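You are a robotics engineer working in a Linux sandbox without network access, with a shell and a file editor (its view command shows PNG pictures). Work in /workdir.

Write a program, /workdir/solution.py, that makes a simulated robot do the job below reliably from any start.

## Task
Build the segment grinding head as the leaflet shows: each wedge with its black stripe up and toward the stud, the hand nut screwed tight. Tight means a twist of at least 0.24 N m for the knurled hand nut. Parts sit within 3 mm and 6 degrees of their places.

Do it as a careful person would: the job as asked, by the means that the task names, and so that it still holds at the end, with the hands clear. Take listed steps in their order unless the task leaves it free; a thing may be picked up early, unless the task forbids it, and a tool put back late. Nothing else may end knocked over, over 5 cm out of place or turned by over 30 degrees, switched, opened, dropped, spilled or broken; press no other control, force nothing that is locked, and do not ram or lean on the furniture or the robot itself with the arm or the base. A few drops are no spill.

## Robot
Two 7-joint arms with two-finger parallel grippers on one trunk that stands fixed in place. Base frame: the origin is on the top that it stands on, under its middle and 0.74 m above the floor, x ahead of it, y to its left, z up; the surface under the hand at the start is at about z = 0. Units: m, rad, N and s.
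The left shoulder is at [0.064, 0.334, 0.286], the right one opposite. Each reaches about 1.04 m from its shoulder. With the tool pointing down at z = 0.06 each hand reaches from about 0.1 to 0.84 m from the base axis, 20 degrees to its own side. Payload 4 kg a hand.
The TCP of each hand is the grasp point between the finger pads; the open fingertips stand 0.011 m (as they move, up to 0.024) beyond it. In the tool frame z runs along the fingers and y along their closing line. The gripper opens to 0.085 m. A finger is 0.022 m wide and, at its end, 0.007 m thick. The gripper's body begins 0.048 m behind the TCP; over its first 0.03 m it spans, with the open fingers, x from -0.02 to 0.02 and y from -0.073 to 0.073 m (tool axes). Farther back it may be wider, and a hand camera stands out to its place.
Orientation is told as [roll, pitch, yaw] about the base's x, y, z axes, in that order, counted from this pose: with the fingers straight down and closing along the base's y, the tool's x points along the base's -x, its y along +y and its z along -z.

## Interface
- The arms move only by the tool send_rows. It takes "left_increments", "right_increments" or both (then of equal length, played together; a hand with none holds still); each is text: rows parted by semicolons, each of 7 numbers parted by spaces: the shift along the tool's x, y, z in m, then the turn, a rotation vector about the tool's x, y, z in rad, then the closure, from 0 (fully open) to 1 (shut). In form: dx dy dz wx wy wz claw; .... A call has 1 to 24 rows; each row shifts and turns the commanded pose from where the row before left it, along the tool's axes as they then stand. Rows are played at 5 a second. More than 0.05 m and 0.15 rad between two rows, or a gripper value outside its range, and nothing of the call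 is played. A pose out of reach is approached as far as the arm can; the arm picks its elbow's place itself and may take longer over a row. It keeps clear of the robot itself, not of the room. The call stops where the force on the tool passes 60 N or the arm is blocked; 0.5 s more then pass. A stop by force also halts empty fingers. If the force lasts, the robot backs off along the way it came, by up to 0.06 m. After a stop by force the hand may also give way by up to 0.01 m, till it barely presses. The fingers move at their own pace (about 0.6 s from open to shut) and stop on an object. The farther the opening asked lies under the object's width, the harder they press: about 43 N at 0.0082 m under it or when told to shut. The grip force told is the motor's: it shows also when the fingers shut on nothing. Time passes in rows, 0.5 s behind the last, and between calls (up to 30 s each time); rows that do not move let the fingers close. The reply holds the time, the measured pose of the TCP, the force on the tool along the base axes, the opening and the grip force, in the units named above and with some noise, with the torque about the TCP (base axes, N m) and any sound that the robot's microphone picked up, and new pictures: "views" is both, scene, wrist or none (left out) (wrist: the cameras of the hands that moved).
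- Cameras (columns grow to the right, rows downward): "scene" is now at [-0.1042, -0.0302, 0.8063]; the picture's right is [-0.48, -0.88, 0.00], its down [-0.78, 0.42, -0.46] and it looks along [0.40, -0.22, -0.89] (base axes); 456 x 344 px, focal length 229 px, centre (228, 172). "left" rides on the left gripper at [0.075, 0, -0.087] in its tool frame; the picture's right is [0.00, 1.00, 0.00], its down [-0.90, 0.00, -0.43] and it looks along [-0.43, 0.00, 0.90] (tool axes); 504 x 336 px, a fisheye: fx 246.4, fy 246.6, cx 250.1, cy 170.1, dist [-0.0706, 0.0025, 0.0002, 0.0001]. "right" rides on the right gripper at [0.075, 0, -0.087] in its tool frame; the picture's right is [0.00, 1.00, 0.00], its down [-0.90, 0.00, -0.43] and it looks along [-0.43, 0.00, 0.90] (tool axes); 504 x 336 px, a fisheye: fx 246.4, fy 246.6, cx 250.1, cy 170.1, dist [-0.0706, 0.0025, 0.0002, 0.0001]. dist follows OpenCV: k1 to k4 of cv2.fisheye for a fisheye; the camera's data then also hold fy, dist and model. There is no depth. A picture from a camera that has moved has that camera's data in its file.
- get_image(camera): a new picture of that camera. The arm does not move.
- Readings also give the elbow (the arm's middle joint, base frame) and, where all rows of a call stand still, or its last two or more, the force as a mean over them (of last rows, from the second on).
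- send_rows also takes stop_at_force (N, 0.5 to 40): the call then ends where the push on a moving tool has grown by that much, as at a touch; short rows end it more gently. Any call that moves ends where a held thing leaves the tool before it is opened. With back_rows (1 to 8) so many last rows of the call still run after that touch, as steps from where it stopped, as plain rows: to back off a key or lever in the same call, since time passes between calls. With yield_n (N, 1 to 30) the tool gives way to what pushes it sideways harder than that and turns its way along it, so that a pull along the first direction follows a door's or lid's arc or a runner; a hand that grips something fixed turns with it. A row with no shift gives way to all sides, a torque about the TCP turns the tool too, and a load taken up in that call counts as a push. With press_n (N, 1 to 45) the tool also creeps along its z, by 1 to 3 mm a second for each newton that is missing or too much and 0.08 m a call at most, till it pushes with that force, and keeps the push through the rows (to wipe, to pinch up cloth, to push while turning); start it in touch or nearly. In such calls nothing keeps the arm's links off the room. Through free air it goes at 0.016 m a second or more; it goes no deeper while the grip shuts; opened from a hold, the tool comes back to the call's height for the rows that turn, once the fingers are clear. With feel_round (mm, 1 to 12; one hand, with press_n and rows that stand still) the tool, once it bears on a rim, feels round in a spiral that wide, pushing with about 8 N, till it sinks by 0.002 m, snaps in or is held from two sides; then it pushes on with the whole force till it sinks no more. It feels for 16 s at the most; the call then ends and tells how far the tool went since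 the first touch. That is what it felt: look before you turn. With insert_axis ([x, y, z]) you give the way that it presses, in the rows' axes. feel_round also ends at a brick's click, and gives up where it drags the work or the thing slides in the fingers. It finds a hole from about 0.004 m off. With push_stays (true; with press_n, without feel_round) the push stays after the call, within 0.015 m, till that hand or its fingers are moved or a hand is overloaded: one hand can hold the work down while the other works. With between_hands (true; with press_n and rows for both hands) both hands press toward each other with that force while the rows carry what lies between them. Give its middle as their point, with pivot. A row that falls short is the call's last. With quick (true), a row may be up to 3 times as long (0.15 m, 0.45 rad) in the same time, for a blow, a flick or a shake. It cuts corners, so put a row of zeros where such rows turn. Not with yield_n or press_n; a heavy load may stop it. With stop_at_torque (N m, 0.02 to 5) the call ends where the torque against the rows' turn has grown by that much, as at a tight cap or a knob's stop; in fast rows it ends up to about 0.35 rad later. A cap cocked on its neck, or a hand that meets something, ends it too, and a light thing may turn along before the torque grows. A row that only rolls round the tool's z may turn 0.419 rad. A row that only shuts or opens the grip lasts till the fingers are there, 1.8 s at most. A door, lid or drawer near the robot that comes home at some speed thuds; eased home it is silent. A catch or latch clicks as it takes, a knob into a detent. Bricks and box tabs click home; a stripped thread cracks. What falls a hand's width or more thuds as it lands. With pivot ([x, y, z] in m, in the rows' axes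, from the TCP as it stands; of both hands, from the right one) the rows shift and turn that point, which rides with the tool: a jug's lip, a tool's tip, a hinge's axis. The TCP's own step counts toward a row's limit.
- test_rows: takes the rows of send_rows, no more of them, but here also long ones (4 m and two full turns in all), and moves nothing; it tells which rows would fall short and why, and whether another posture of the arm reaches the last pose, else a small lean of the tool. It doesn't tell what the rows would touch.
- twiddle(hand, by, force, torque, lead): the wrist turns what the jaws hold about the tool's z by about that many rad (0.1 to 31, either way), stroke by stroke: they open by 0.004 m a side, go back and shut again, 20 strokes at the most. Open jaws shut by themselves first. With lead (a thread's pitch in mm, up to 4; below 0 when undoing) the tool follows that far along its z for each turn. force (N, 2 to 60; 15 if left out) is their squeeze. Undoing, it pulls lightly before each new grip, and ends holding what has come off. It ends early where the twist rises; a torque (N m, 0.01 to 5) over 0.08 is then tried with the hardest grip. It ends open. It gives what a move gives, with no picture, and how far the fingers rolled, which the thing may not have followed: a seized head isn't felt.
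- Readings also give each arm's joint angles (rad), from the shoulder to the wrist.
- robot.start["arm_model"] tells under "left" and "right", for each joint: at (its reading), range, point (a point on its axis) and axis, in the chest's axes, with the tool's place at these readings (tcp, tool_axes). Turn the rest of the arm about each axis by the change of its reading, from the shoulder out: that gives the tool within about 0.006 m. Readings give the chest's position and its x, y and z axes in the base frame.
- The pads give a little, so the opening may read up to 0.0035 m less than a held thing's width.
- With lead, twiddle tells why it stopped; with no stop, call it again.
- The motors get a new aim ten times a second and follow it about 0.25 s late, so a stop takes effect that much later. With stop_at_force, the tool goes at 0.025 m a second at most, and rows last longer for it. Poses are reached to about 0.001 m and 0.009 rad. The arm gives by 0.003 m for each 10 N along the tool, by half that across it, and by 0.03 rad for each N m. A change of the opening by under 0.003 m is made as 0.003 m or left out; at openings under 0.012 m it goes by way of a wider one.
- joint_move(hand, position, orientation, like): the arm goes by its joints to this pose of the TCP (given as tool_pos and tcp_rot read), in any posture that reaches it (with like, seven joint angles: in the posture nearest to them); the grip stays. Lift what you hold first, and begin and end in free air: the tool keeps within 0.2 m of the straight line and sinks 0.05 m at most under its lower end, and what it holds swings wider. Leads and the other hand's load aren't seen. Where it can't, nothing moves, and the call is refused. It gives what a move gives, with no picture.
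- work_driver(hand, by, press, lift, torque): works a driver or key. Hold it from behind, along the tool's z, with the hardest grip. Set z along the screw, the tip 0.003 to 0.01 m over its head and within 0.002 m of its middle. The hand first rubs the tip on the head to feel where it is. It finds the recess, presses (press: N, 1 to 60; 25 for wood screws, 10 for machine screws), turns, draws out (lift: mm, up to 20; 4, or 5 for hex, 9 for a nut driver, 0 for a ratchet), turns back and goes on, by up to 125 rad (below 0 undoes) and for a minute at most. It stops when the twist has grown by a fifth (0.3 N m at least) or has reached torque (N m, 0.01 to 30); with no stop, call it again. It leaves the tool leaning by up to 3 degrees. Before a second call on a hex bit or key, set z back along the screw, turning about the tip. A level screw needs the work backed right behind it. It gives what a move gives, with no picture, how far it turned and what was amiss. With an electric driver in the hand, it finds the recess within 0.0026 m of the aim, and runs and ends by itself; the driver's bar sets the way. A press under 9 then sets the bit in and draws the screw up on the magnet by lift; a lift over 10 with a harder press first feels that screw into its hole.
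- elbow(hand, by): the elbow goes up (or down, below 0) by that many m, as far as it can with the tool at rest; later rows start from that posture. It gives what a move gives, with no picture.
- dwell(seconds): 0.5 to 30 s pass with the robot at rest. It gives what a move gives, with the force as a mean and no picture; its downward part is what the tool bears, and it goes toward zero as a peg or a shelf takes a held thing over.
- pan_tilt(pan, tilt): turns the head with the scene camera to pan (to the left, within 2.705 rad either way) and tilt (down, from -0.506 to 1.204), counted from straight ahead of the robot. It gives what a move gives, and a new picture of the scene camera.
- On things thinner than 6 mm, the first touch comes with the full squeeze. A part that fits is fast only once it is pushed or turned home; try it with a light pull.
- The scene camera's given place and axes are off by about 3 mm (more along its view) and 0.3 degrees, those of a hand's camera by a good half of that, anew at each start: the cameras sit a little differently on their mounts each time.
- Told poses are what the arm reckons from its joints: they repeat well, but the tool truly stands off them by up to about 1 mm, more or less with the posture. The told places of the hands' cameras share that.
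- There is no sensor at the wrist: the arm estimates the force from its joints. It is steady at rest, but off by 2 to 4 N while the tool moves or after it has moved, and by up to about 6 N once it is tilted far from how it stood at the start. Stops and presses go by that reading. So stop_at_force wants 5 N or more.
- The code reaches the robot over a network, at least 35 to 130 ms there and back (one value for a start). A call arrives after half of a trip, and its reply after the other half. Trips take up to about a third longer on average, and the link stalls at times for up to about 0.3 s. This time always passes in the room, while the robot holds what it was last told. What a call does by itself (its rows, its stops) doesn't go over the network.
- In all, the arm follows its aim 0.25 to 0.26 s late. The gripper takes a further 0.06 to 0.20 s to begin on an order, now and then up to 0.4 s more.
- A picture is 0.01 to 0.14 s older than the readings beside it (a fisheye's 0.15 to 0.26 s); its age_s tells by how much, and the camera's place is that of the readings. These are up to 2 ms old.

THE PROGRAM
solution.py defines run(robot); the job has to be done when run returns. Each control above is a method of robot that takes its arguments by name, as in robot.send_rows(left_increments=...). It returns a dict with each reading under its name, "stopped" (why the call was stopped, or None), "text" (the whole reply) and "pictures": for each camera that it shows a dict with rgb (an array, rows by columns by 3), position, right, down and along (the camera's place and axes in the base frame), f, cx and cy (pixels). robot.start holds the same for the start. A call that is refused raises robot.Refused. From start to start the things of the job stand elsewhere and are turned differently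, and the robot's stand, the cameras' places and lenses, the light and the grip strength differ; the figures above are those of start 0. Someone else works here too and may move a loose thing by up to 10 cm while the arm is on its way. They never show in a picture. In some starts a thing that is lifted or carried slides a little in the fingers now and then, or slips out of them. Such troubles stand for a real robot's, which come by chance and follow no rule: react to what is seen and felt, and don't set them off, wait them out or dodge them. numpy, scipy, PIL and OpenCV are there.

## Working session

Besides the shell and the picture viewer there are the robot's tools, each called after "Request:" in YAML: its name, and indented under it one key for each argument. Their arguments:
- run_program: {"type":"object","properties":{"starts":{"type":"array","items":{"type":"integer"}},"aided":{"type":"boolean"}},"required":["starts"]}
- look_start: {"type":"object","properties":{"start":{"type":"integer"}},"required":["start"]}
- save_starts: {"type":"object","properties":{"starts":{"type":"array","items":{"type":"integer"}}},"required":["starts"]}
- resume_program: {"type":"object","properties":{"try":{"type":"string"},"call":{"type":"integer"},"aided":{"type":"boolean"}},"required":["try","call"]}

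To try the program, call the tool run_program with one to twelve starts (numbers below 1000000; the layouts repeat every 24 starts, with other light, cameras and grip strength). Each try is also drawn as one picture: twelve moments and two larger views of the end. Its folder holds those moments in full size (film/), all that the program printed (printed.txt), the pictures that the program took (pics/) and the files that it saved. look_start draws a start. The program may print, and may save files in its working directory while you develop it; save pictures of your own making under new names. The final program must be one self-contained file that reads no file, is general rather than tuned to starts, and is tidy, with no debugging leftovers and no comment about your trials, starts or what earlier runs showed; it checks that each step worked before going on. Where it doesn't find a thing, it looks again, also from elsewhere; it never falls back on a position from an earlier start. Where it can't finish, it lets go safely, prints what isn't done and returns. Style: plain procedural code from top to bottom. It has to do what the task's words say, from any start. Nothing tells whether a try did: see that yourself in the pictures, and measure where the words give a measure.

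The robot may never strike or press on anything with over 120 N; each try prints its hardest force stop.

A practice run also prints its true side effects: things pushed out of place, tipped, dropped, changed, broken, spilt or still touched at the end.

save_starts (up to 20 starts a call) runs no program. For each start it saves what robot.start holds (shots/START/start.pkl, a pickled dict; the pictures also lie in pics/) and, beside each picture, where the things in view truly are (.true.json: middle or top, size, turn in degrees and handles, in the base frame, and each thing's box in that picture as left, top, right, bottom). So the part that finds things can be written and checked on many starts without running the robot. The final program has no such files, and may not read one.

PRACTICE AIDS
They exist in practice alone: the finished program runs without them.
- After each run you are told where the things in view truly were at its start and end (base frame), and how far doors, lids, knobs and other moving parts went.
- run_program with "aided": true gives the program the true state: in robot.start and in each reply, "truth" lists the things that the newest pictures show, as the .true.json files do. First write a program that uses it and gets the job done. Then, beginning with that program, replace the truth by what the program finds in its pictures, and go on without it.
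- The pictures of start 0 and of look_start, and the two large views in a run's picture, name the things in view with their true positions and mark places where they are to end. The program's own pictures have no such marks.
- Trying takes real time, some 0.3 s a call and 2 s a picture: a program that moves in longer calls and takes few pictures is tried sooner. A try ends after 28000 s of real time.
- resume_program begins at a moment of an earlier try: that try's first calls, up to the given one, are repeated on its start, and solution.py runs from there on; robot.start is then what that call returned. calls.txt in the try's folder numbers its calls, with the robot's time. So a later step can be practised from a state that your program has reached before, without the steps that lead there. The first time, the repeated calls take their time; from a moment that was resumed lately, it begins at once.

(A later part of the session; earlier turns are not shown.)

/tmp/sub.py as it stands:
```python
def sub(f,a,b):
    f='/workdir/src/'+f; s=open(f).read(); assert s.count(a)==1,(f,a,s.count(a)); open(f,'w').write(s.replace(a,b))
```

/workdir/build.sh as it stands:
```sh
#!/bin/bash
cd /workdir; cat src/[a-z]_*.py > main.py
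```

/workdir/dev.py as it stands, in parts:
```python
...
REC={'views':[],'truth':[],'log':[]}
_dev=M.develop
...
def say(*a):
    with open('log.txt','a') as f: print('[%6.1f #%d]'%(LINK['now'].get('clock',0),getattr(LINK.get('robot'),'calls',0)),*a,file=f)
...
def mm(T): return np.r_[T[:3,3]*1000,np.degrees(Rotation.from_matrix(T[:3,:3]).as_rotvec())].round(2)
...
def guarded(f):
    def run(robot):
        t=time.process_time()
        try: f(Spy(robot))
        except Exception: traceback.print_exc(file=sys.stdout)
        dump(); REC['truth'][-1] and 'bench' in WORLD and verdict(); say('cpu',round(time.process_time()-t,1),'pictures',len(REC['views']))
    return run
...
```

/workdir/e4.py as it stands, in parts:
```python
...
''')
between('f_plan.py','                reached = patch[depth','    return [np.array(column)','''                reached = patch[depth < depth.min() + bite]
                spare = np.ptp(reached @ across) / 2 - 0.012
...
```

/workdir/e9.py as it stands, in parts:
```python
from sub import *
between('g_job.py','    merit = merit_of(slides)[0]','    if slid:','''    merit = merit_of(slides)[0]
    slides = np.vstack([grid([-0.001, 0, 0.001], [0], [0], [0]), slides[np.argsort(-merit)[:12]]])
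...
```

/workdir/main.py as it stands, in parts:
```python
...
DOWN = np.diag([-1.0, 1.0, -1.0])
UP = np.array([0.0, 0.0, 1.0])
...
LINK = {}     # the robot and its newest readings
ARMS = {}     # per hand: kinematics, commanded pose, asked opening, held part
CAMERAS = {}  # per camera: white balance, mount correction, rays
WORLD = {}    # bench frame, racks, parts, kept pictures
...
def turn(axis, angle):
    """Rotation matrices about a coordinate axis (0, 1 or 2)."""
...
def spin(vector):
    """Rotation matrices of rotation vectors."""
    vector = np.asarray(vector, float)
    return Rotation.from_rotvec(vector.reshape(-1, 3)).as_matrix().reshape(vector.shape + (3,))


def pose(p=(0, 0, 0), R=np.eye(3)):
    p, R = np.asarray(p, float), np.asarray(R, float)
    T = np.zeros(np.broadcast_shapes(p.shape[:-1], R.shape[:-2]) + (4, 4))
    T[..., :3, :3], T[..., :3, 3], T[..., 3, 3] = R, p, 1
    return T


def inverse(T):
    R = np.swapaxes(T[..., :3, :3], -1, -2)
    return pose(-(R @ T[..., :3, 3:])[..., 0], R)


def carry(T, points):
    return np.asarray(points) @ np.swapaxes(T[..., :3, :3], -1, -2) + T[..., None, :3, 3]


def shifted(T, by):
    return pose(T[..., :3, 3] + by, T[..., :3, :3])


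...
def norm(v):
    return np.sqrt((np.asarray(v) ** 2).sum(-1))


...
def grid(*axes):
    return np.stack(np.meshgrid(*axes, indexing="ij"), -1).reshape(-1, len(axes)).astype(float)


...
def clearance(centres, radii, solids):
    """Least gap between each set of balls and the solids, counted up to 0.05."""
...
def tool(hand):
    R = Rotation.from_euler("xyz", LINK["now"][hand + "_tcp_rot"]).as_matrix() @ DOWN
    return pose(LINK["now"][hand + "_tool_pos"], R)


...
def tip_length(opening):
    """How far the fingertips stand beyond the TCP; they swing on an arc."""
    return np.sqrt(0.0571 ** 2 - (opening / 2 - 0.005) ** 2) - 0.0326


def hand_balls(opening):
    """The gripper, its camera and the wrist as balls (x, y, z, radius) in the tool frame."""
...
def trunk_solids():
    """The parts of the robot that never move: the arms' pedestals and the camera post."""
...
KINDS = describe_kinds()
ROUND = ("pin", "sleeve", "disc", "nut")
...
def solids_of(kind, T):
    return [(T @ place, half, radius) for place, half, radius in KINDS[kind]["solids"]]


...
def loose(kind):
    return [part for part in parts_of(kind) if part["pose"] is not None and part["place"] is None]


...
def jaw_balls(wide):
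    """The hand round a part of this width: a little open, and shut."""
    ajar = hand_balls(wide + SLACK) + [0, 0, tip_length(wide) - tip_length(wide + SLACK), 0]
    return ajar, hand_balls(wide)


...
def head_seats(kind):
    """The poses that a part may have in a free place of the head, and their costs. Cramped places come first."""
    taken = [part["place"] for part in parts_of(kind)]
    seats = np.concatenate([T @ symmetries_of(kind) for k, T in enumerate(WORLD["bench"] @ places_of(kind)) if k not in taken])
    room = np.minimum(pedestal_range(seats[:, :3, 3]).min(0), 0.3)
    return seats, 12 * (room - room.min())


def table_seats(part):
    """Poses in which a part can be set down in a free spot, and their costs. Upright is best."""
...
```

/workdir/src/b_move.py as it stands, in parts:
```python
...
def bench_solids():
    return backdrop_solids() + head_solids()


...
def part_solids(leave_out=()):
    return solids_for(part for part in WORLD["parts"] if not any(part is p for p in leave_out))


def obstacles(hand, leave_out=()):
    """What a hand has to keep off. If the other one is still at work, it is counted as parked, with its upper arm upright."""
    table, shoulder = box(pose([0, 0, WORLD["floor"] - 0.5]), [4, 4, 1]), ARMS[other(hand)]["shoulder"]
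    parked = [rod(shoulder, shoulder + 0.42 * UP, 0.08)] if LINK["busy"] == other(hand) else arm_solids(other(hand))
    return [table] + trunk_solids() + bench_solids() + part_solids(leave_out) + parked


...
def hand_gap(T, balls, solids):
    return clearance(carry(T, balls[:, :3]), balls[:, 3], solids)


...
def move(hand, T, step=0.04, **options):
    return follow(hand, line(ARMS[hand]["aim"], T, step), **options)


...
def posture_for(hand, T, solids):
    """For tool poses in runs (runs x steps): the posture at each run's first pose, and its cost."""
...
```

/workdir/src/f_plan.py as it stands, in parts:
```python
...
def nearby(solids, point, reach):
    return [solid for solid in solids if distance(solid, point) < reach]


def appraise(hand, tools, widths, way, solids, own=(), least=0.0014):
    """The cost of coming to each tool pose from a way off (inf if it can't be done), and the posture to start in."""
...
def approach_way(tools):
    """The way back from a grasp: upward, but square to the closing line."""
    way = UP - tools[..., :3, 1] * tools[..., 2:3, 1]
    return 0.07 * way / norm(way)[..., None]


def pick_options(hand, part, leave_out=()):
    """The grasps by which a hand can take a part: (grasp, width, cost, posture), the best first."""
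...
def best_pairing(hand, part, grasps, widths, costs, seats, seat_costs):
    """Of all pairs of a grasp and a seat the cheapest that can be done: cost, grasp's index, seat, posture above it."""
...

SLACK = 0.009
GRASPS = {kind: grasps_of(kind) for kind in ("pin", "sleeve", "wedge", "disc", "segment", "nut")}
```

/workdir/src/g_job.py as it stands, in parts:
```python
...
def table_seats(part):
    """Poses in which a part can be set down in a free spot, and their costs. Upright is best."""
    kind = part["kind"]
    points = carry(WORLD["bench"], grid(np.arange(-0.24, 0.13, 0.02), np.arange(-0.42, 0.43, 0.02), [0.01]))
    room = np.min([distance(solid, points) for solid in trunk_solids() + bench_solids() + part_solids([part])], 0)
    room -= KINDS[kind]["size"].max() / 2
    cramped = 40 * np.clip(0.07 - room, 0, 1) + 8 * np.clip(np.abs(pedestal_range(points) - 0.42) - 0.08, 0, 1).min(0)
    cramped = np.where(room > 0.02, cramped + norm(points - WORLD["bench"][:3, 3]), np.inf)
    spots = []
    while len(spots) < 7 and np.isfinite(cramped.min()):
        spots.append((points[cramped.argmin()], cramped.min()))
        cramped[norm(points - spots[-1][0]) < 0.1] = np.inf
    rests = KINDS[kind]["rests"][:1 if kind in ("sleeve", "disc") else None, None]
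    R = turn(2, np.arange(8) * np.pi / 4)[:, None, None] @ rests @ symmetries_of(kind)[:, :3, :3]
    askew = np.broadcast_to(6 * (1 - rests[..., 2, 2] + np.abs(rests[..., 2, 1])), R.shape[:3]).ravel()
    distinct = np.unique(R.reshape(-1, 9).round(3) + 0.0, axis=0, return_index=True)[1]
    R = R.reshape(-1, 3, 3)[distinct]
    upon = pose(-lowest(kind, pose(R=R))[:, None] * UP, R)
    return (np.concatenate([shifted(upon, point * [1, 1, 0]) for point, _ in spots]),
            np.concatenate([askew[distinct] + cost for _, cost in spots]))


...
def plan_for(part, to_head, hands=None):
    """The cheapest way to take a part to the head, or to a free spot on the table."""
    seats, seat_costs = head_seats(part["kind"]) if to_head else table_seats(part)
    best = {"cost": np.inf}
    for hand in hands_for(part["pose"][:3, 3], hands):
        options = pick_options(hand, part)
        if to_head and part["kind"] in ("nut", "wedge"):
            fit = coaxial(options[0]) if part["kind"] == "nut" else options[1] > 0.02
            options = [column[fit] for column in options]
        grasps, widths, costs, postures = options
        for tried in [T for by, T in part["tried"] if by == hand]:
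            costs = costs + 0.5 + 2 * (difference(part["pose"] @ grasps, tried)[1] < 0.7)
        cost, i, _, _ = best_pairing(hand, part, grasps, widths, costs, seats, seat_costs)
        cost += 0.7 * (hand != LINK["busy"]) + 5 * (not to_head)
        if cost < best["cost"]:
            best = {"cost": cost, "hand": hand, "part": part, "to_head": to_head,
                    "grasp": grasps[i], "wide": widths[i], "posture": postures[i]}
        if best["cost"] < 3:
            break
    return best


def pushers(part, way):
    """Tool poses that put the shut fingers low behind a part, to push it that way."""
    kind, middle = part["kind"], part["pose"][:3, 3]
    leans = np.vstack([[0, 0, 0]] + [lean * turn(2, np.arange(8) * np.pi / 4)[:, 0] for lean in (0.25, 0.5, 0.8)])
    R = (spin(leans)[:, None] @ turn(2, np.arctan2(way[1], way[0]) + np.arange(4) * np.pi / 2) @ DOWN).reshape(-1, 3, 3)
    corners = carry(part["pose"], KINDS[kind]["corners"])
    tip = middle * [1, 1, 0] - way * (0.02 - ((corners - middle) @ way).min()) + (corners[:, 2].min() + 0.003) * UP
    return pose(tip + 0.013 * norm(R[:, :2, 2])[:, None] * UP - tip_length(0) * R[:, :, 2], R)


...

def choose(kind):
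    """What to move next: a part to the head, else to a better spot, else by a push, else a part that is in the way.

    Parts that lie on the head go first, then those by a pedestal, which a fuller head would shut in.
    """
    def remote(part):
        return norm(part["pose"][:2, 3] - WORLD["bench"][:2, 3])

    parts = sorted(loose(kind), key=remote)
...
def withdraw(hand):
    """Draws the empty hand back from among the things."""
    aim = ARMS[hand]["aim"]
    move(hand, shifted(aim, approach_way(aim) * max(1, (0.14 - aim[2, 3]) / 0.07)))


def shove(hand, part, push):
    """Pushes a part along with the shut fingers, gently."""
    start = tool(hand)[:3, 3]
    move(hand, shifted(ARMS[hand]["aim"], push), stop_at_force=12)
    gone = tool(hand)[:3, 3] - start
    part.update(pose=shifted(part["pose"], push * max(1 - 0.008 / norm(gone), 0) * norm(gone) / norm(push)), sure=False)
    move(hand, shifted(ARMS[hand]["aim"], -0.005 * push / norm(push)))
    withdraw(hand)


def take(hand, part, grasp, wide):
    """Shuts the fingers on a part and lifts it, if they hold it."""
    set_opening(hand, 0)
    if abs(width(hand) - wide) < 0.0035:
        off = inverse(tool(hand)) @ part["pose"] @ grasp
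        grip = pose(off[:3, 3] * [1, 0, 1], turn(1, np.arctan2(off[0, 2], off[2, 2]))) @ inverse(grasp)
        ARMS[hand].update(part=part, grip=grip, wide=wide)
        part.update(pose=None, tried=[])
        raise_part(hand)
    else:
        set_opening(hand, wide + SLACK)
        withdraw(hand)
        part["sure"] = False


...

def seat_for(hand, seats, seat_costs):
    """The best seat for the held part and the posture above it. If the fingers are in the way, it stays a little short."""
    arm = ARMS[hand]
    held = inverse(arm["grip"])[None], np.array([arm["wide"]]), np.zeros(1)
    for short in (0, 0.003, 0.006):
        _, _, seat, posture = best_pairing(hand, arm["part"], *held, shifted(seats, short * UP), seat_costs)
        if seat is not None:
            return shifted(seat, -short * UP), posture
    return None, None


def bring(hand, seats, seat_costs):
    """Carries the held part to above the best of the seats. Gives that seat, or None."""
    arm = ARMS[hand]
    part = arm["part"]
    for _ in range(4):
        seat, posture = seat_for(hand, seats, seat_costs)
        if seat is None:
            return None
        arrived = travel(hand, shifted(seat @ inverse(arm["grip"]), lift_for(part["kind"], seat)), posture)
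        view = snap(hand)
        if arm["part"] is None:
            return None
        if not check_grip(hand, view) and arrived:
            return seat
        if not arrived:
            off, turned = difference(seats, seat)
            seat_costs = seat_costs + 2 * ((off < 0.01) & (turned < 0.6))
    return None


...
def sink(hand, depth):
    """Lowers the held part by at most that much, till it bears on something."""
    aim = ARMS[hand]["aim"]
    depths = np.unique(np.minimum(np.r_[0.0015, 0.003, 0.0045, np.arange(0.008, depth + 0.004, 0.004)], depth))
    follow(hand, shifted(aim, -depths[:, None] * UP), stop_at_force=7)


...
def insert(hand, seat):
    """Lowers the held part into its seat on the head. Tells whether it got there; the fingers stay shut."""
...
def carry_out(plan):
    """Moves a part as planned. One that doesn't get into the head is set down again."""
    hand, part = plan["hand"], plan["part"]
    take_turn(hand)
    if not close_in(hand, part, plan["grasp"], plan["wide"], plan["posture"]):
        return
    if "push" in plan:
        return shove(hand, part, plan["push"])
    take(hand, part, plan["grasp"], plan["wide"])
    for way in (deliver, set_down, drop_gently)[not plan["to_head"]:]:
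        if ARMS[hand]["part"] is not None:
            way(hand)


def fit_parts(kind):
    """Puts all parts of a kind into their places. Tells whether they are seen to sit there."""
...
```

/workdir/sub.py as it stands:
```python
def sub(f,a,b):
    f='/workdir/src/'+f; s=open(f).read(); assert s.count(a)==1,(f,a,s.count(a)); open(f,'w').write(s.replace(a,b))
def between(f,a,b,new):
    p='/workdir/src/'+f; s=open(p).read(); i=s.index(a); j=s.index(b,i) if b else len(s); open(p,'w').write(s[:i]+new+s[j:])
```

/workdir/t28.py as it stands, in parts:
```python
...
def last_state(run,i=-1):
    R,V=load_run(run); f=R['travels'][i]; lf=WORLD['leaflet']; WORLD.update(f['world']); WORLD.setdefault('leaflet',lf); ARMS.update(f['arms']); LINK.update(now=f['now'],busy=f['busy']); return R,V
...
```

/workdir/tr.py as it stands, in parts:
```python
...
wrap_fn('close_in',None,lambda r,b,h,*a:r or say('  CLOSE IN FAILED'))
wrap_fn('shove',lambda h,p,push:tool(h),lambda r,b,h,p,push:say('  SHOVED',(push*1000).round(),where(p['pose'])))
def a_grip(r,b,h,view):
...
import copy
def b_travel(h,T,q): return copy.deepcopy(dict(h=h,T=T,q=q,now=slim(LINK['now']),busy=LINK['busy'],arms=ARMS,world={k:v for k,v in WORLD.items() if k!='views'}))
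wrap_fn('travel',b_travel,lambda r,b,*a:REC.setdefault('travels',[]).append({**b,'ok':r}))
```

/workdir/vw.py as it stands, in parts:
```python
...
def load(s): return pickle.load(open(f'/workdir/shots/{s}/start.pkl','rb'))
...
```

View /workdir/view/a.png

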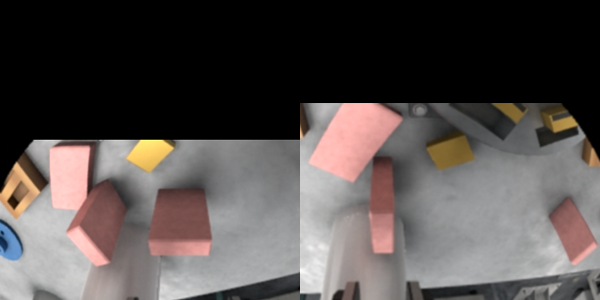

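```bash
cd /workdir; cat > e_.py <<'E'
from sub import *
between('g_job.py','def pushers(part, way):','def choose(kind)','''def pushers(part, way, on_top):
    """Tool poses for pushing a part that way with the shut fingers: low behind it, or just over its top."""
    kind, middle = part["kind"], part["pose"][:3, 3]
    leans = np.vstack([[0, 0, 0]] + [lean * turn(2, np.arange(8) * np.pi / 4)[:, 0] for lean in (0.25, 0.45, 0.7)])
    R = (spin(leans)[:, None] @ turn(2, np.arctan2(way[1], way[0]) + np.arange(8) * np.pi / 4) @ DOWN).reshape(-1, 3, 3)
    corners, tips = carry(part["pose"], KINDS[kind]["corners"]), grid([-0.011, 0.011], [-0.0075, 0.0075], [tip_length(0)])
    if on_top:
        tip = middle * [1, 1, 0] + (corners[:, 2].max() + 0.004) * UP - 0.006 * R[:, 2, :2] @ np.eye(3)[:2] @ R.swapaxes(1, 2)[0] * 0
    else:
        tip = middle * [1, 1, 0] - way * (0.02 - ((corners - middle) @ way).min()) + (corners[:, 2].min() + 0.003) * UP
    tips = tips @ R.swapaxes(1, 2)
    weights = np.exp(-(tips[..., 2:] - tips[..., 2:].min(1, keepdims=True)) / 0.002) if on_top else np.ones((len(R), 4, 1))
    return pose(tip - (weights * tips).sum(1) / weights.sum(1) * [1, 1, 0] - tips[..., 2:].min(1) * UP, R)


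def plan_push(part):
    """The cheapest way to push a part that no grasp can reach to where one can. A flat one may also be dragged by its top."""
    kind, T, best = part["kind"], part["pose"], {"cost": np.inf}
    share, skin = np.linspace(0, 1, 6)[:, None], KINDS[kind]["skin"]
    things = trunk_solids() + bench_solids() + part_solids([part])
    touch = min(clearance(carry(T, skin), 0.0, things), 0) - 0.001
    flat = np.ptp(carry(T, skin)[:, 2]) < 0.027 and kind != "pin"
    for far, on_top, angle in grid([0.03, 0.055, 0.085, 0.12], range(1 + flat), np.arange(24) * np.pi / 12):
        way = turn(2, angle)[:, 0]
        least = 30 * far + (3 if on_top else 0 if kind in ROUND else 6 * np.arccos(np.abs(way @ T[:3, :3]).max()))
        if least + 2 > best["cost"] or clearance(carry(shifted(T, share * far * way), skin), 0.0, things).min() < touch:
            continue
        tools, push = pushers(part, way, on_top), (far + 0.008 * (not on_top)) * way
        for hand in WORLD["hands"]:
            solids = nearby(obstacles(hand, [part]), T[:3, 3], 0.7)
            costs, postures = appraise(hand, tools, np.zeros(len(tools)), approach_way(tools), solids, solids_of(kind, T))
            costs += appraise(hand, shifted(tools, push), np.zeros(len(tools)), approach_way(tools), solids)[0] + least
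            costs[hand_gap(shifted(tools[:, None], share * push), hand_balls(SLACK), solids).min(1) < 0.001] = np.inf
            if costs.min() < best["cost"]:
                afterwards = pick_options(hand, {**part, "pose": shifted(T, far * way)}, [part])[2]
                i, cost = costs.argmin(), costs.min() + 40 / (len(afterwards) + 1)
                if len(afterwards) > 3 and cost < best["cost"]:
                    best = {"cost": cost, "hand": hand, "part": part, "push": push, "on_top": on_top,
                            "grasp": inverse(T) @ tools[i], "wide": 0.0, "posture": postures[i]}
    return best


''')
sub('g_job.py',''' - 0.006 * R[:, 2, :2] @ np.eye(3)[:2] @ R.swapaxes(1, 2)[0] * 0''','')
between('g_job.py','def shove(hand, part, push):','def take(','''def shove(hand, part, push, on_top):
    """Pushes a part along with the shut fingers, gently."""
    if on_top:
        sink(hand, 0.015)
        move(hand, shifted(ARMS[hand]["aim"], -0.002 * UP))
    start = tool(hand)[:3, 3]
    move(hand, shifted(ARMS[hand]["aim"], push), stop_at_force=20 if on_top else 12)
    gone = norm(tool(hand)[:2, 3] - start[:2]) - 0.008 * (not on_top)
    part.update(pose=shifted(part["pose"], push * max(gone, 0) / norm(push)), sure=False)
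    move(hand, shifted(ARMS[hand]["aim"], 0.005 * (UP if on_top else -push / norm(push))))
    withdraw(hand)


''')
sub('g_job.py','shove(hand, part, plan["push"])','shove(hand, part, plan["push"], plan["on_top"])')
# short seats in planning
between('g_job.py','def seat_for(hand','def bring(','''def seat_for(hand, seats, seat_costs):
    """The best seat for the held part and the posture above it."""
    arm = ARMS[hand]
    return pairing(hand, arm["part"], inverse(arm["grip"])[None], np.array([arm["wide"]]), np.zeros(1), seats, seat_costs)[2:]


''')
sub('g_job.py','cost, i, _, _ = best_pairing(hand, part, grasps, widths, costs, seats, seat_costs)','cost, i, _, _ = pairing(hand, part, grasps, widths, costs, seats, seat_costs)')
sub('f_plan.py','''SLACK = 0.009''','''def pairing(hand, part, grasps, widths, costs, seats, seat_costs):
    """Like best_pairing; if the fingers are in the way, the part may stay a little short of its seat."""
    for short in (0, 0.003, 0.006)[:3 if ARMS[hand]["part"] is part or part["kind"] in ("sleeve", "nut") else 1]:
        cost, i, seat, posture = best_pairing(hand, part, grasps, widths, costs, shifted(seats, short * UP), seat_costs)
        if seat is not None:
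            return cost + 500 * short, i, shifted(seat, -short * UP), posture
    return np.inf, None, None, None


SLACK = 0.009''')
s=open('/workdir/tr.py').read()
s=s.replace("lambda h,p,push:tool(h),lambda r,b,h,p,push:say('  SHOVED',","lambda h,p,push,t:tool(h),lambda r,b,h,p,push,t:say('  SHOVED',t,")
s=s.replace("dict(h=h,T=T,q=q,","dict(h=h,T=T,q=q,calls=LINK['robot'].calls,")
s+='''
def resume_from(robot,run,call):
    "state of a recorded run at the first travel from that call on"
    import glob
    R=pickle.load(open(glob.glob(f'/workdir/runs/{run}*/rec.pkl')[0],'rb')); f=R['travels'][-1] if call<0 else [t for t in R['travels'] if t['calls']==call][0]
    ARMS.update(f['arms']); WORLD.update(f['world']); WORLD.setdefault('leaflet',np.array([.182,0,0])); LINK.update(now=f['now'],busy=f['busy'],robot=robot); REC['start']=R['start']
    for c,raw,now in R['views'][:12]: _v=dev._dev(c,raw)
    for c,m in R['mounts'].items(): CAMERAS[c]['mount']=m
    for p in WORLD['parts']: p['tried']=[]
'''
open('/workdir/tr.py','w').write(s)
E
python3 e_.py; ./build.sh; cat > t29.py <<'E'
from t28 import *
R,V=last_state(sys.argv[1],int(sys.argv[3]) if len(sys.argv)>3 else -1); kind=sys.argv[2]
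for p in WORLD['parts']: p['tried']=[]
t=time.time(); p=choose(kind); print({k:v for k,v in p.items() if k not in('part','grasp')},mm(inverse(WORLD['bench'])@p['part']['pose']@p['grasp']),time.time()-t)
E
python3 t29.py 022_start20 wedge; python3 t29.py 022_start16 sleeve
cat > solution.py <<'E'
import sys; sys.path.insert(0,"/workdir")
from tr import *
REC['loud']=True
def go(robot):
    resume_from(robot,'022_start20',-1); M.fit_parts('wedge')
run=guarded(go)
E
```

```text
{'cost': np.float64(9.25294117647059), 'hand': 'right', 'push': array([-0.043, -0.074,  0.   ]), 'on_top': np.float64(1.0), 'wide': 0.0, 'posture': array([-0.778,  0.367, -0.   ,  2.327, -0.004,  0.898, -2.884])} [-120.17   46.92   46.96  -40.8  -151.31  -17.98] 28.378483057022095
{'cost': np.float64(1.4638446386357433), 'hand': 'right', 'push': array([0.038, 0.   , 0.   ]), 'on_top': np.float64(0.0), 'wide': 0.0, 'posture': array([-0.9  ,  0.776, -0.   ,  1.402, -0.   ,  0.963, -2.241])} [  60.59 -287.25   27.28    0.31 -180.      0.  ] 1.912477970123291
```

```bash
cd /workdir; cat > t24.py <<'E'
from t28 import *
R,V=last_state('022_start16'); part=loose('sleeve')[0]; print(mm(part['pose']),part['pose'][:3,2])
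g,w,c,q=pick_options('right',part); T=part['pose']@g
for i in range(0,len(g),max(1,len(g)//14)): print(w[i],round(c[i],1),'tilt',round(np.degrees(np.arccos(-T[i,2,2]))),'z in part',g[i,:3,2].round(2),g[i,:3,3]*1000)
G,W,C=GRASPS['sleeve']; s=(W>.02)&(np.abs(G[:,1,1]-1)<1e-6); print([(round(np.degrees(np.arccos(G[i,2,2]))),round(C[i],1)) for i in np.flatnonzero(s)][:40])
E
python3 t24.py
```

```text
[ 438.73 -762.33   14.12   35.92   84.7   -35.92] [ 0.695 -0.719 -0.   ]
0.028 1.3 tilt 0 z in part [ 1.  0. -0.] [-12.786  -0.      0.   ]
0.028 1.7 tilt 15 z in part [ 0.97  0.   -0.26] [-15.907  -0.      4.262]
0.028 1.9 tilt 15 z in part [ 0.97  0.   -0.26] [-18.322  -0.      4.909]
0.028 2.0 tilt 15 z in part [ 0.97  0.   -0.26] [-18.322  -0.      4.909]
0.013 2.2 tilt 0 z in part [1. 0. 0.] [-26.575   0.      0.   ]
0.028 2.3 tilt 0 z in part [ 1.  0. -0.] [-20.286  -0.      0.   ]
0.013 2.4 tilt 30 z in part [ 0.87 -0.5   0.  ] [-18.252  10.538   0.   ]
0.013 2.6 tilt 30 z in part [0.87 0.5  0.  ] [-15.221  -8.788   0.   ]
0.028 2.7 tilt 15 z in part [ 0.97  0.   -0.26] [-21.22   -0.      5.686]
0.013 2.8 tilt 15 z in part [ 0.97 -0.26  0.  ] [-28.084   7.525   0.   ]
0.013 2.9 tilt 0 z in part [1. 0. 0.] [-32.075   0.      0.   ]
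0.013 3.1 tilt 30 z in part [ 0.87 -0.5   0.  ] [-23.015  13.288   0.   ]
0.013 3.3 tilt 15 z in part [0.97 0.26 0.  ] [-30.982  -8.302   0.   ]
0.028 3.8 tilt 15 z in part [ 0.97 -0.26 -0.  ] [-19.595   5.25    0.   ]
0.028 4.3 tilt 21 z in part [ 0.93 -0.25 -0.26] [-20.497   5.492   5.686]
[(90, np.float64(1.9)), (90, np.float64(1.3)), (90, np.float64(1.1)), (90, np.float64(1.0)), (105, np.float64(1.9)), (105, np.float64(1.3)), (105, np.float64(1.1)), (105, np.float64(1.0)), (105, np.float64(0.9)), (120, np.float64(1.3)), (120, np.float64(1.1)), (120, np.float64(1.0)), (120, np.float64(0.9)), (120, np.float64(0.8)), (135, np.float64(1.5)), (135, np.float64(1.1)), (135, np.float64(1.0)), (135, np.float64(0.9)), (135, np.float64(0.8)), (150, np.float64(1.6)), (150, np.float64(1.2)), (150, np.float64(1.0)), (150, np.float64(0.9)), (150, np.float64(0.8)), (165, np.float64(1.7)), (165, np.float64(1.3)), (165, np.float64(1.0)), (165, np.float64(0.9)), (165, np.float64(0.8)), (180, np.float64(1.8)), (180, np.float64(1.3)), (180, np.float64(1.1)), (180, np.float64(0.9)), (180, np.float64(0.8)), (165, np.float64(1.7)), (165, np.float64(1.3)), (165, np.float64(1.0)), (165, np.float64(0.9)), (165, np.float64(0.8)), (150, np.float64(1.6))]
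```

```bash
cd /workdir; cat > t24.py <<'E'
from t28 import *
R,V=last_state('022_start16'); part=loose('sleeve')[0]
g,w,c,q=pick_options('right',part); s=w>.02; print(np.unique(g[s,2,2].round(2),return_counts=True))
for short in (0,.003,.006,.009):
    seats,sc=head_seats('sleeve'); print(short,best_pairing('right',part,g,w,c,shifted(seats,short*UP),sc)[:2]); seats,sc=table_seats(part); print(len(seats),best_pairing('right',part,g,w,c,shifted(seats,short*UP),sc)[:2])
G,W,C=GRASPS['sleeve']; T=part['pose']@G; s=np.flatnonzero((W>.02)&(np.abs(T[:,2,1])<.1)&(np.abs(np.abs(G[:,2,2])-.707)<.01)&(T[:,2,2]<0))
S=obstacles('right',[part]); aj,sh=jaw_balls(.028)
for i in s[:10]: print(T[i,:3,2].round(2),hand_gap(T[i],sh,S).round(4),hand_gap(T[i],aj,S).round(4),hand_gap(T[i],aj,solids_of('sleeve',part['pose'])).round(4),posture_for('right',T[i][None,None],S)[1])
E
python3 t24.py
```

```text
(array([-0.26, -0.  ,  0.26,  0.5 ]), array([10, 10, 12,  6]))
0 (inf, None)
336 (inf, None)
0.003 (inf, None)
336 (inf, None)
0.006 (inf, None)
336 (inf, None)
0.009 (np.float64(4.760317743914897), np.int64(55))
336 (np.float64(4.798005084594936), np.int64(64))
[-0.49  0.51 -0.71] 0.004 0.004 0.0042 [inf]
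[-0.49  0.51 -0.71] 0.004 0.004 0.0042 [inf]
[-0.49  0.51 -0.71] 0.0032 0.0032 0.0042 [inf]
[-0.49  0.51 -0.71] 0.0032 0.0032 0.0042 [inf]
[-0.49  0.51 -0.71] 0.0018 0.0018 0.0043 [inf]
[-0.49  0.51 -0.71] 0.0018 0.0018 0.0043 [inf]
[-0.49  0.51 -0.71] -0.0007 -0.0007 0.0042 [inf]
[-0.49  0.51 -0.71] -0.0007 -0.0007 0.0042 [inf]
[-0.49  0.51 -0.71] -0.0031 -0.0031 0.0042 [inf]
[-0.49  0.51 -0.71] -0.0031 -0.0031 0.0042 [inf]
```

```bash
cd /workdir; cat > e_.py <<'E'
from sub import *
sub('f_plan.py','''for short in (0, 0.003, 0.006)[:3 if''','''for short in (0, 0.003, 0.006, 0.009)[:4 if''')
sub('g_job.py','''[:1 if kind in ("sleeve", "disc") else None, None]''','''[:1 if kind == "disc" else None, None]''')
sub('g_job.py','''if len(afterwards) > 3 and cost''','''if len(afterwards) > 3 + 1.5 * before[hand] and cost''')
sub('g_job.py','''    for far, on_top, angle in grid(''','''    before = {hand: len(pick_options(hand, part)[2]) for hand in WORLD["hands"]}
    for far, on_top, angle in grid(''')
E
python3 e_.py; ./build.sh; python3 t29.py 022_start16 sleeve
```

```text
{'cost': np.float64(9.260317743914896), 'hand': 'right', 'to_head': True, 'wide': np.float64(0.028), 'posture': array([-1.439,  0.813, -0.872,  1.938, -1.556, -0.526, -1.303])} [  88.41 -280.67   29.74   58.94  139.66  -15.79] 0.5937931537628174
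```

Request:
resume_program:
  try: "runs/022_start20"
  call: 440
  aided: true

```text
start 20: the program ran to its end; ended at 635 s after 57 calls; force stops 0; side effects: none; picture: runs/023_start20/film.png
truly, at the start (base frame, m): grinding segment middle [0.094, -0.615, 0.043], turned 63.0 degrees; brass wedge middle [0.153, -0.708, 0.02], turned 102.0 degrees; grinding segment middle [0.317, -0.328, 0.043], turned 179.0 degrees; brass wedge middle [0.413, -0.823, 0.02], turned 60.0 degrees; grinding segment middle [0.109, -0.432, 0.043], turned 157.0 degrees; brass wedge middle [0.243, -0.788, 0.02], turned 143.0 degrees; grinding segment middle [0.438, -0.157, 0.043], turned -119.0 degrees; brass wedge middle [0.319, -0.829, 0.02], turned 89.0 degrees; grinding segment middle [0.197, -0.338, 0.009], turned 140.0 degrees; brass wedge middle [0.444, -0.369, 0.02], turned -128.0 degrees; grinding segment middle [0.143, -0.359, 0.043], turned 85.0 degrees; brass wedge middle [0.167, -0.398, 0.02], turned 92.0 degrees; drive pin middle [0.251, -0.699, 0.029], turned -167.0 degrees; drive pin middle [0.309, -0.686, 0.029], turned -167.0 degrees; nylon sleeve middle [0.407, -0.469, 0.007], turned -147.0 degrees; clamp disc middle [0.212, -0.1, 0.013], turned -68.0 degrees
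truly, at the end (base frame, m): grinding segment middle [0.094, -0.615, 0.043], turned 63.0 degrees; brass wedge middle [0.295, -0.421, 0.05], turned 90.0 degrees; grinding segment middle [0.317, -0.328, 0.043], turned 179.0 degrees; brass wedge middle [0.342, -0.449, 0.05], turned 30.0 degrees; grinding segment middle [0.095, -0.757, 0.043], turned 135.0 degrees; brass wedge middle [0.294, -0.529, 0.05], turned -90.0 degrees; grinding segment middle [0.438, -0.157, 0.043], turned -119.0 degrees; brass wedge middle [0.248, -0.449, 0.05], turned 150.0 degrees; grinding segment middle [0.197, -0.338, 0.009], turned 140.0 degrees; brass wedge middle [0.249, -0.502, 0.05], turned -150.0 degrees; grinding segment middle [0.256, -0.836, 0.043], turned 90.0 degrees; brass wedge middle [0.342, -0.503, 0.05], turned -30.0 degrees; drive pin middle [0.295, -0.508, 0.063], turned -137.0 degrees; drive pin middle [0.296, -0.444, 0.063], turned -166.0 degrees; nylon sleeve middle [0.294, -0.475, 0.063], turned -150.0 degrees; clamp disc middle [0.212, -0.1, 0.013], turned -68.0 degrees
VERDICT {'segment': (6, 293.5, 90), 'wedge': (6, 1.1, 0), 'pin': (2, 1.6, 0), 'sleeve': (1, 0.9, 0), 'disc': (1, 390.5, 0)}
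```

```bash
cd /workdir; ls; wc -l src/*.py main.py; cat build.sh; cat sol_dev.py; cat sol_drop.py; cat dev.py
```

```text
__pycache__
build.sh
ck
col.py
dev.py
dims.py
e1.py
e2.py
e3.py
e4.py
e5.py
e6.py
e7.py
e8.py
e9.py
e_.py
endv.py
exp_drop.py
fithead.py
geo.py
jf.py
kv.py
layouts.txt
lg.sh
lg2.sh
lib.py
main.py
off.py
pics
pinfind.py
runs
shots
sol_dev.py
sol_drop.py
solution.py
src
st.py
start0
sub.py
t1.py
t10.py
t11.py
t12.py
t13.py
t14.py
t15.py
t16.py
t17.py
t18.py
t19.py
t2.py
t20.py
t21.py
t22.py
t23.py
t24.py
t25.py
t26.py
t27.py
t28.py
t29.py
t3.py
t4.py
t5.py
t6.py
t7.py
t8.py
t9.py
tr.py
view
vw.py
   284 src/a_base.py
   304 src/b_move.py
   168 src/c_see.py
   309 src/d_shape.py
   380 src/e_find.py
   128 src/f_plan.py
   539 src/g_job.py
  2112 main.py
  4224 total
#!/bin/bash
cd /workdir; cat src/[a-z]_*.py > main.py
import sys; sys.path.insert(0,"/workdir")
from tr import *
REC['loud']=True; REC['ck']=None
run=guarded(M.run)
import sys; sys.path.insert(0,"/workdir")
from tr import *
REC['loud']=True; REC['ck']=None
REC['drop']=dict(pin=2,sleeve=1,wedge=1,disc=1,segment=2,nut=2)
run=guarded(M.run)
"development wrapper: records pictures, readings and truth"
import sys,time,pickle,json,traceback; sys.path.insert(0,'/workdir')
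import main as M
from main import *
np.set_printoptions(precision=4,suppress=True,linewidth=200)
REC={'views':[],'truth':[],'log':[]}
_dev=M.develop
def slim(r): return {k:v for k,v in r.items() if k not in('pictures','text','truth')}
def develop_rec(camera,raw):
    v=_dev(camera,raw); v['index']=len(REC['views']); REC['views'].append((camera,raw,slim(LINK['now']))); return v
M.develop=develop_rec
class Spy:
    def __init__(s,r): s.r=r; s.start=r.start; s.Refused=r.Refused; s.calls=0; REC['start']=slim(r.start); REC['truth'].append(r.start.get('truth'))
    def __getattr__(s,n):
        f=getattr(s.r,n)
        def g(**k):
            s.calls+=1
            if n=='send_rows' and REC.get('drop'):
                out=fumble(s,k)
                if out: REC['log'].append(1); return out
            try: out=f(**k)
            except s.r.Refused as e: say('REFUSED',n,str(e)[:200]); raise
            if n=='get_image': REC['truth'].append(out.get('truth'))
            if n=='test_rows' and not out['text'].startswith('every row'): say('  test:',out['text'][:110])
            if n!='test_rows' and REC.get('loud') and (out.get('stopped') and 'as much as was asked' not in out['stopped'] or 'as far as the arm' in out['text']): say('  stop:',n,str(out.get('stopped'))[:150],'SHORT' if 'as far as' in out['text'] else '')
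            if n=='joint_move' and REC.get('loud'): say('  jm',k['hand'])
            return out
        return g
def say(*a):
    with open('log.txt','a') as f: print('[%6.1f #%d]'%(LINK['now'].get('clock',0),getattr(LINK.get('robot'),'calls',0)),*a,file=f)
def verdict():
    T={(t['name'],tuple(t['centre'])):t for ts in REC['truth'][-2:] for t in ts or []}.values(); out={}
    for t in T:
        for k in ORDER:
            if k in t['name']:
                P=WORLD['bench']@places_of(k); d=norm(P[:,:3,3]-t['centre']); i=d.argmin()
                dy=abs(np.degrees(wrap(np.radians(t['yaw']-yaw(P[i]))))) if k=='wedge' else 0
                out.setdefault(k,[]).append((d[i]*1000,max(min(t['tilt'],180-t['tilt']) if k!='wedge' else t['tilt'],dy)))
    print('VERDICT',{k:(len(v),round(float(max(a for a,b in v)),1),round(max(b for a,b in v))) for k,v in out.items()})
def yaw(T): return np.degrees(np.arctan2(T[1,0],T[0,0]))
def mm(T): return np.r_[T[:3,3]*1000,np.degrees(Rotation.from_matrix(T[:3,:3]).as_rotvec())].round(2)
def dump():
    REC.update(bench=WORLD.get('bench'),hands=WORLD.get('hands'),mounts={c:v['mount'] for c,v in CAMERAS.items()})
    pickle.dump(REC,open('rec.pkl','wb'))
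def guarded(f):
    def run(robot):
        t=time.process_time()
        try: f(Spy(robot))
        except Exception: traceback.print_exc(file=sys.stdout)
        dump(); REC['truth'][-1] and 'bench' in WORLD and verdict(); say('cpu',round(time.process_time()-t,1),'pictures',len(REC['views']))
    return run
def checkpoint(name):
    n=LINK['robot'].calls
    pickle.dump((n,ARMS,CAMERAS,WORLD,{k:(slim(v) if k=='now' else v) for k,v in LINK.items() if k!='robot'},REC['start']),open(f'/workdir/ck/{name}.pkl','wb')); say('checkpoint',name,'call',n)
def restore(robot,name):
    n,a,c,w,l,REC['start']=pickle.load(open(f'/workdir/ck/{name}.pkl','rb'))
    for s,v in ((ARMS,a),(CAMERAS,c),(WORLD,w),(LINK,l)): s.clear(); s.update(v)
    LINK['robot']=robot; robot.calls=n; REC['cameras']=c
def keep(v,tag,**k):
    REC.setdefault('kept',[]).append(dict(view={a:b for a,b in v.items() if a not in('colours','backdrop')},tag=tag,now=slim(LINK['now']),parts=[dict(p) for p in WORLD['parts']],bench=WORLD['bench'],**k))
def force(h): return np.array(LINK['now'][h+'_ft_force'])
def true_of(name):
    return [(t['centre'],t['yaw'],t['tilt']) for t in REC['truth'][-1] or [] if name in t['name']]

def fumble(s,k):
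    "practice only: lets a carried part fall"
    key=[x for x in k if x.endswith('_increments')][0]; h=key[:-11]; part=ARMS[h]['part']; rows=k[key].split('; ')
    if part is None or len(k)>1 or len(rows)<3 or ARMS[h]['aim'][2,3]<.13: return
    rng=REC.setdefault('rng',np.random.default_rng(int(abs(sum(REC['start']['left_tool_pos']))*1e4)+REC.get('seed',0)))
    left=REC['drop'].get(part['kind'],0); on_head=norm(bench_point(tool(h)[:3,3]))<.1
    if left<=0 or on_head or rng.random()>(.55 if COUNTS[part['kind']]<3 else .25): return
    REC['drop'][part['kind']]-=1; n=max(3 if tool(h)[2,3]<.1 else 1,rng.integers(1,min(len(rows),7)))
    wide=1-min(OPEN,width(h)+.012)/OPEN
    s.r.send_rows(**{key:'; '.join(rows[:n])}); s.r.send_rows(**{key:'0 0 0 0 0 0 %f'%wide}); out=s.r.send_rows(**{key:'0 0 0 0 0 0 1'}); s.calls+=2
    out['stopped']='the held thing left the tool (FUMBLE)'; return out
```

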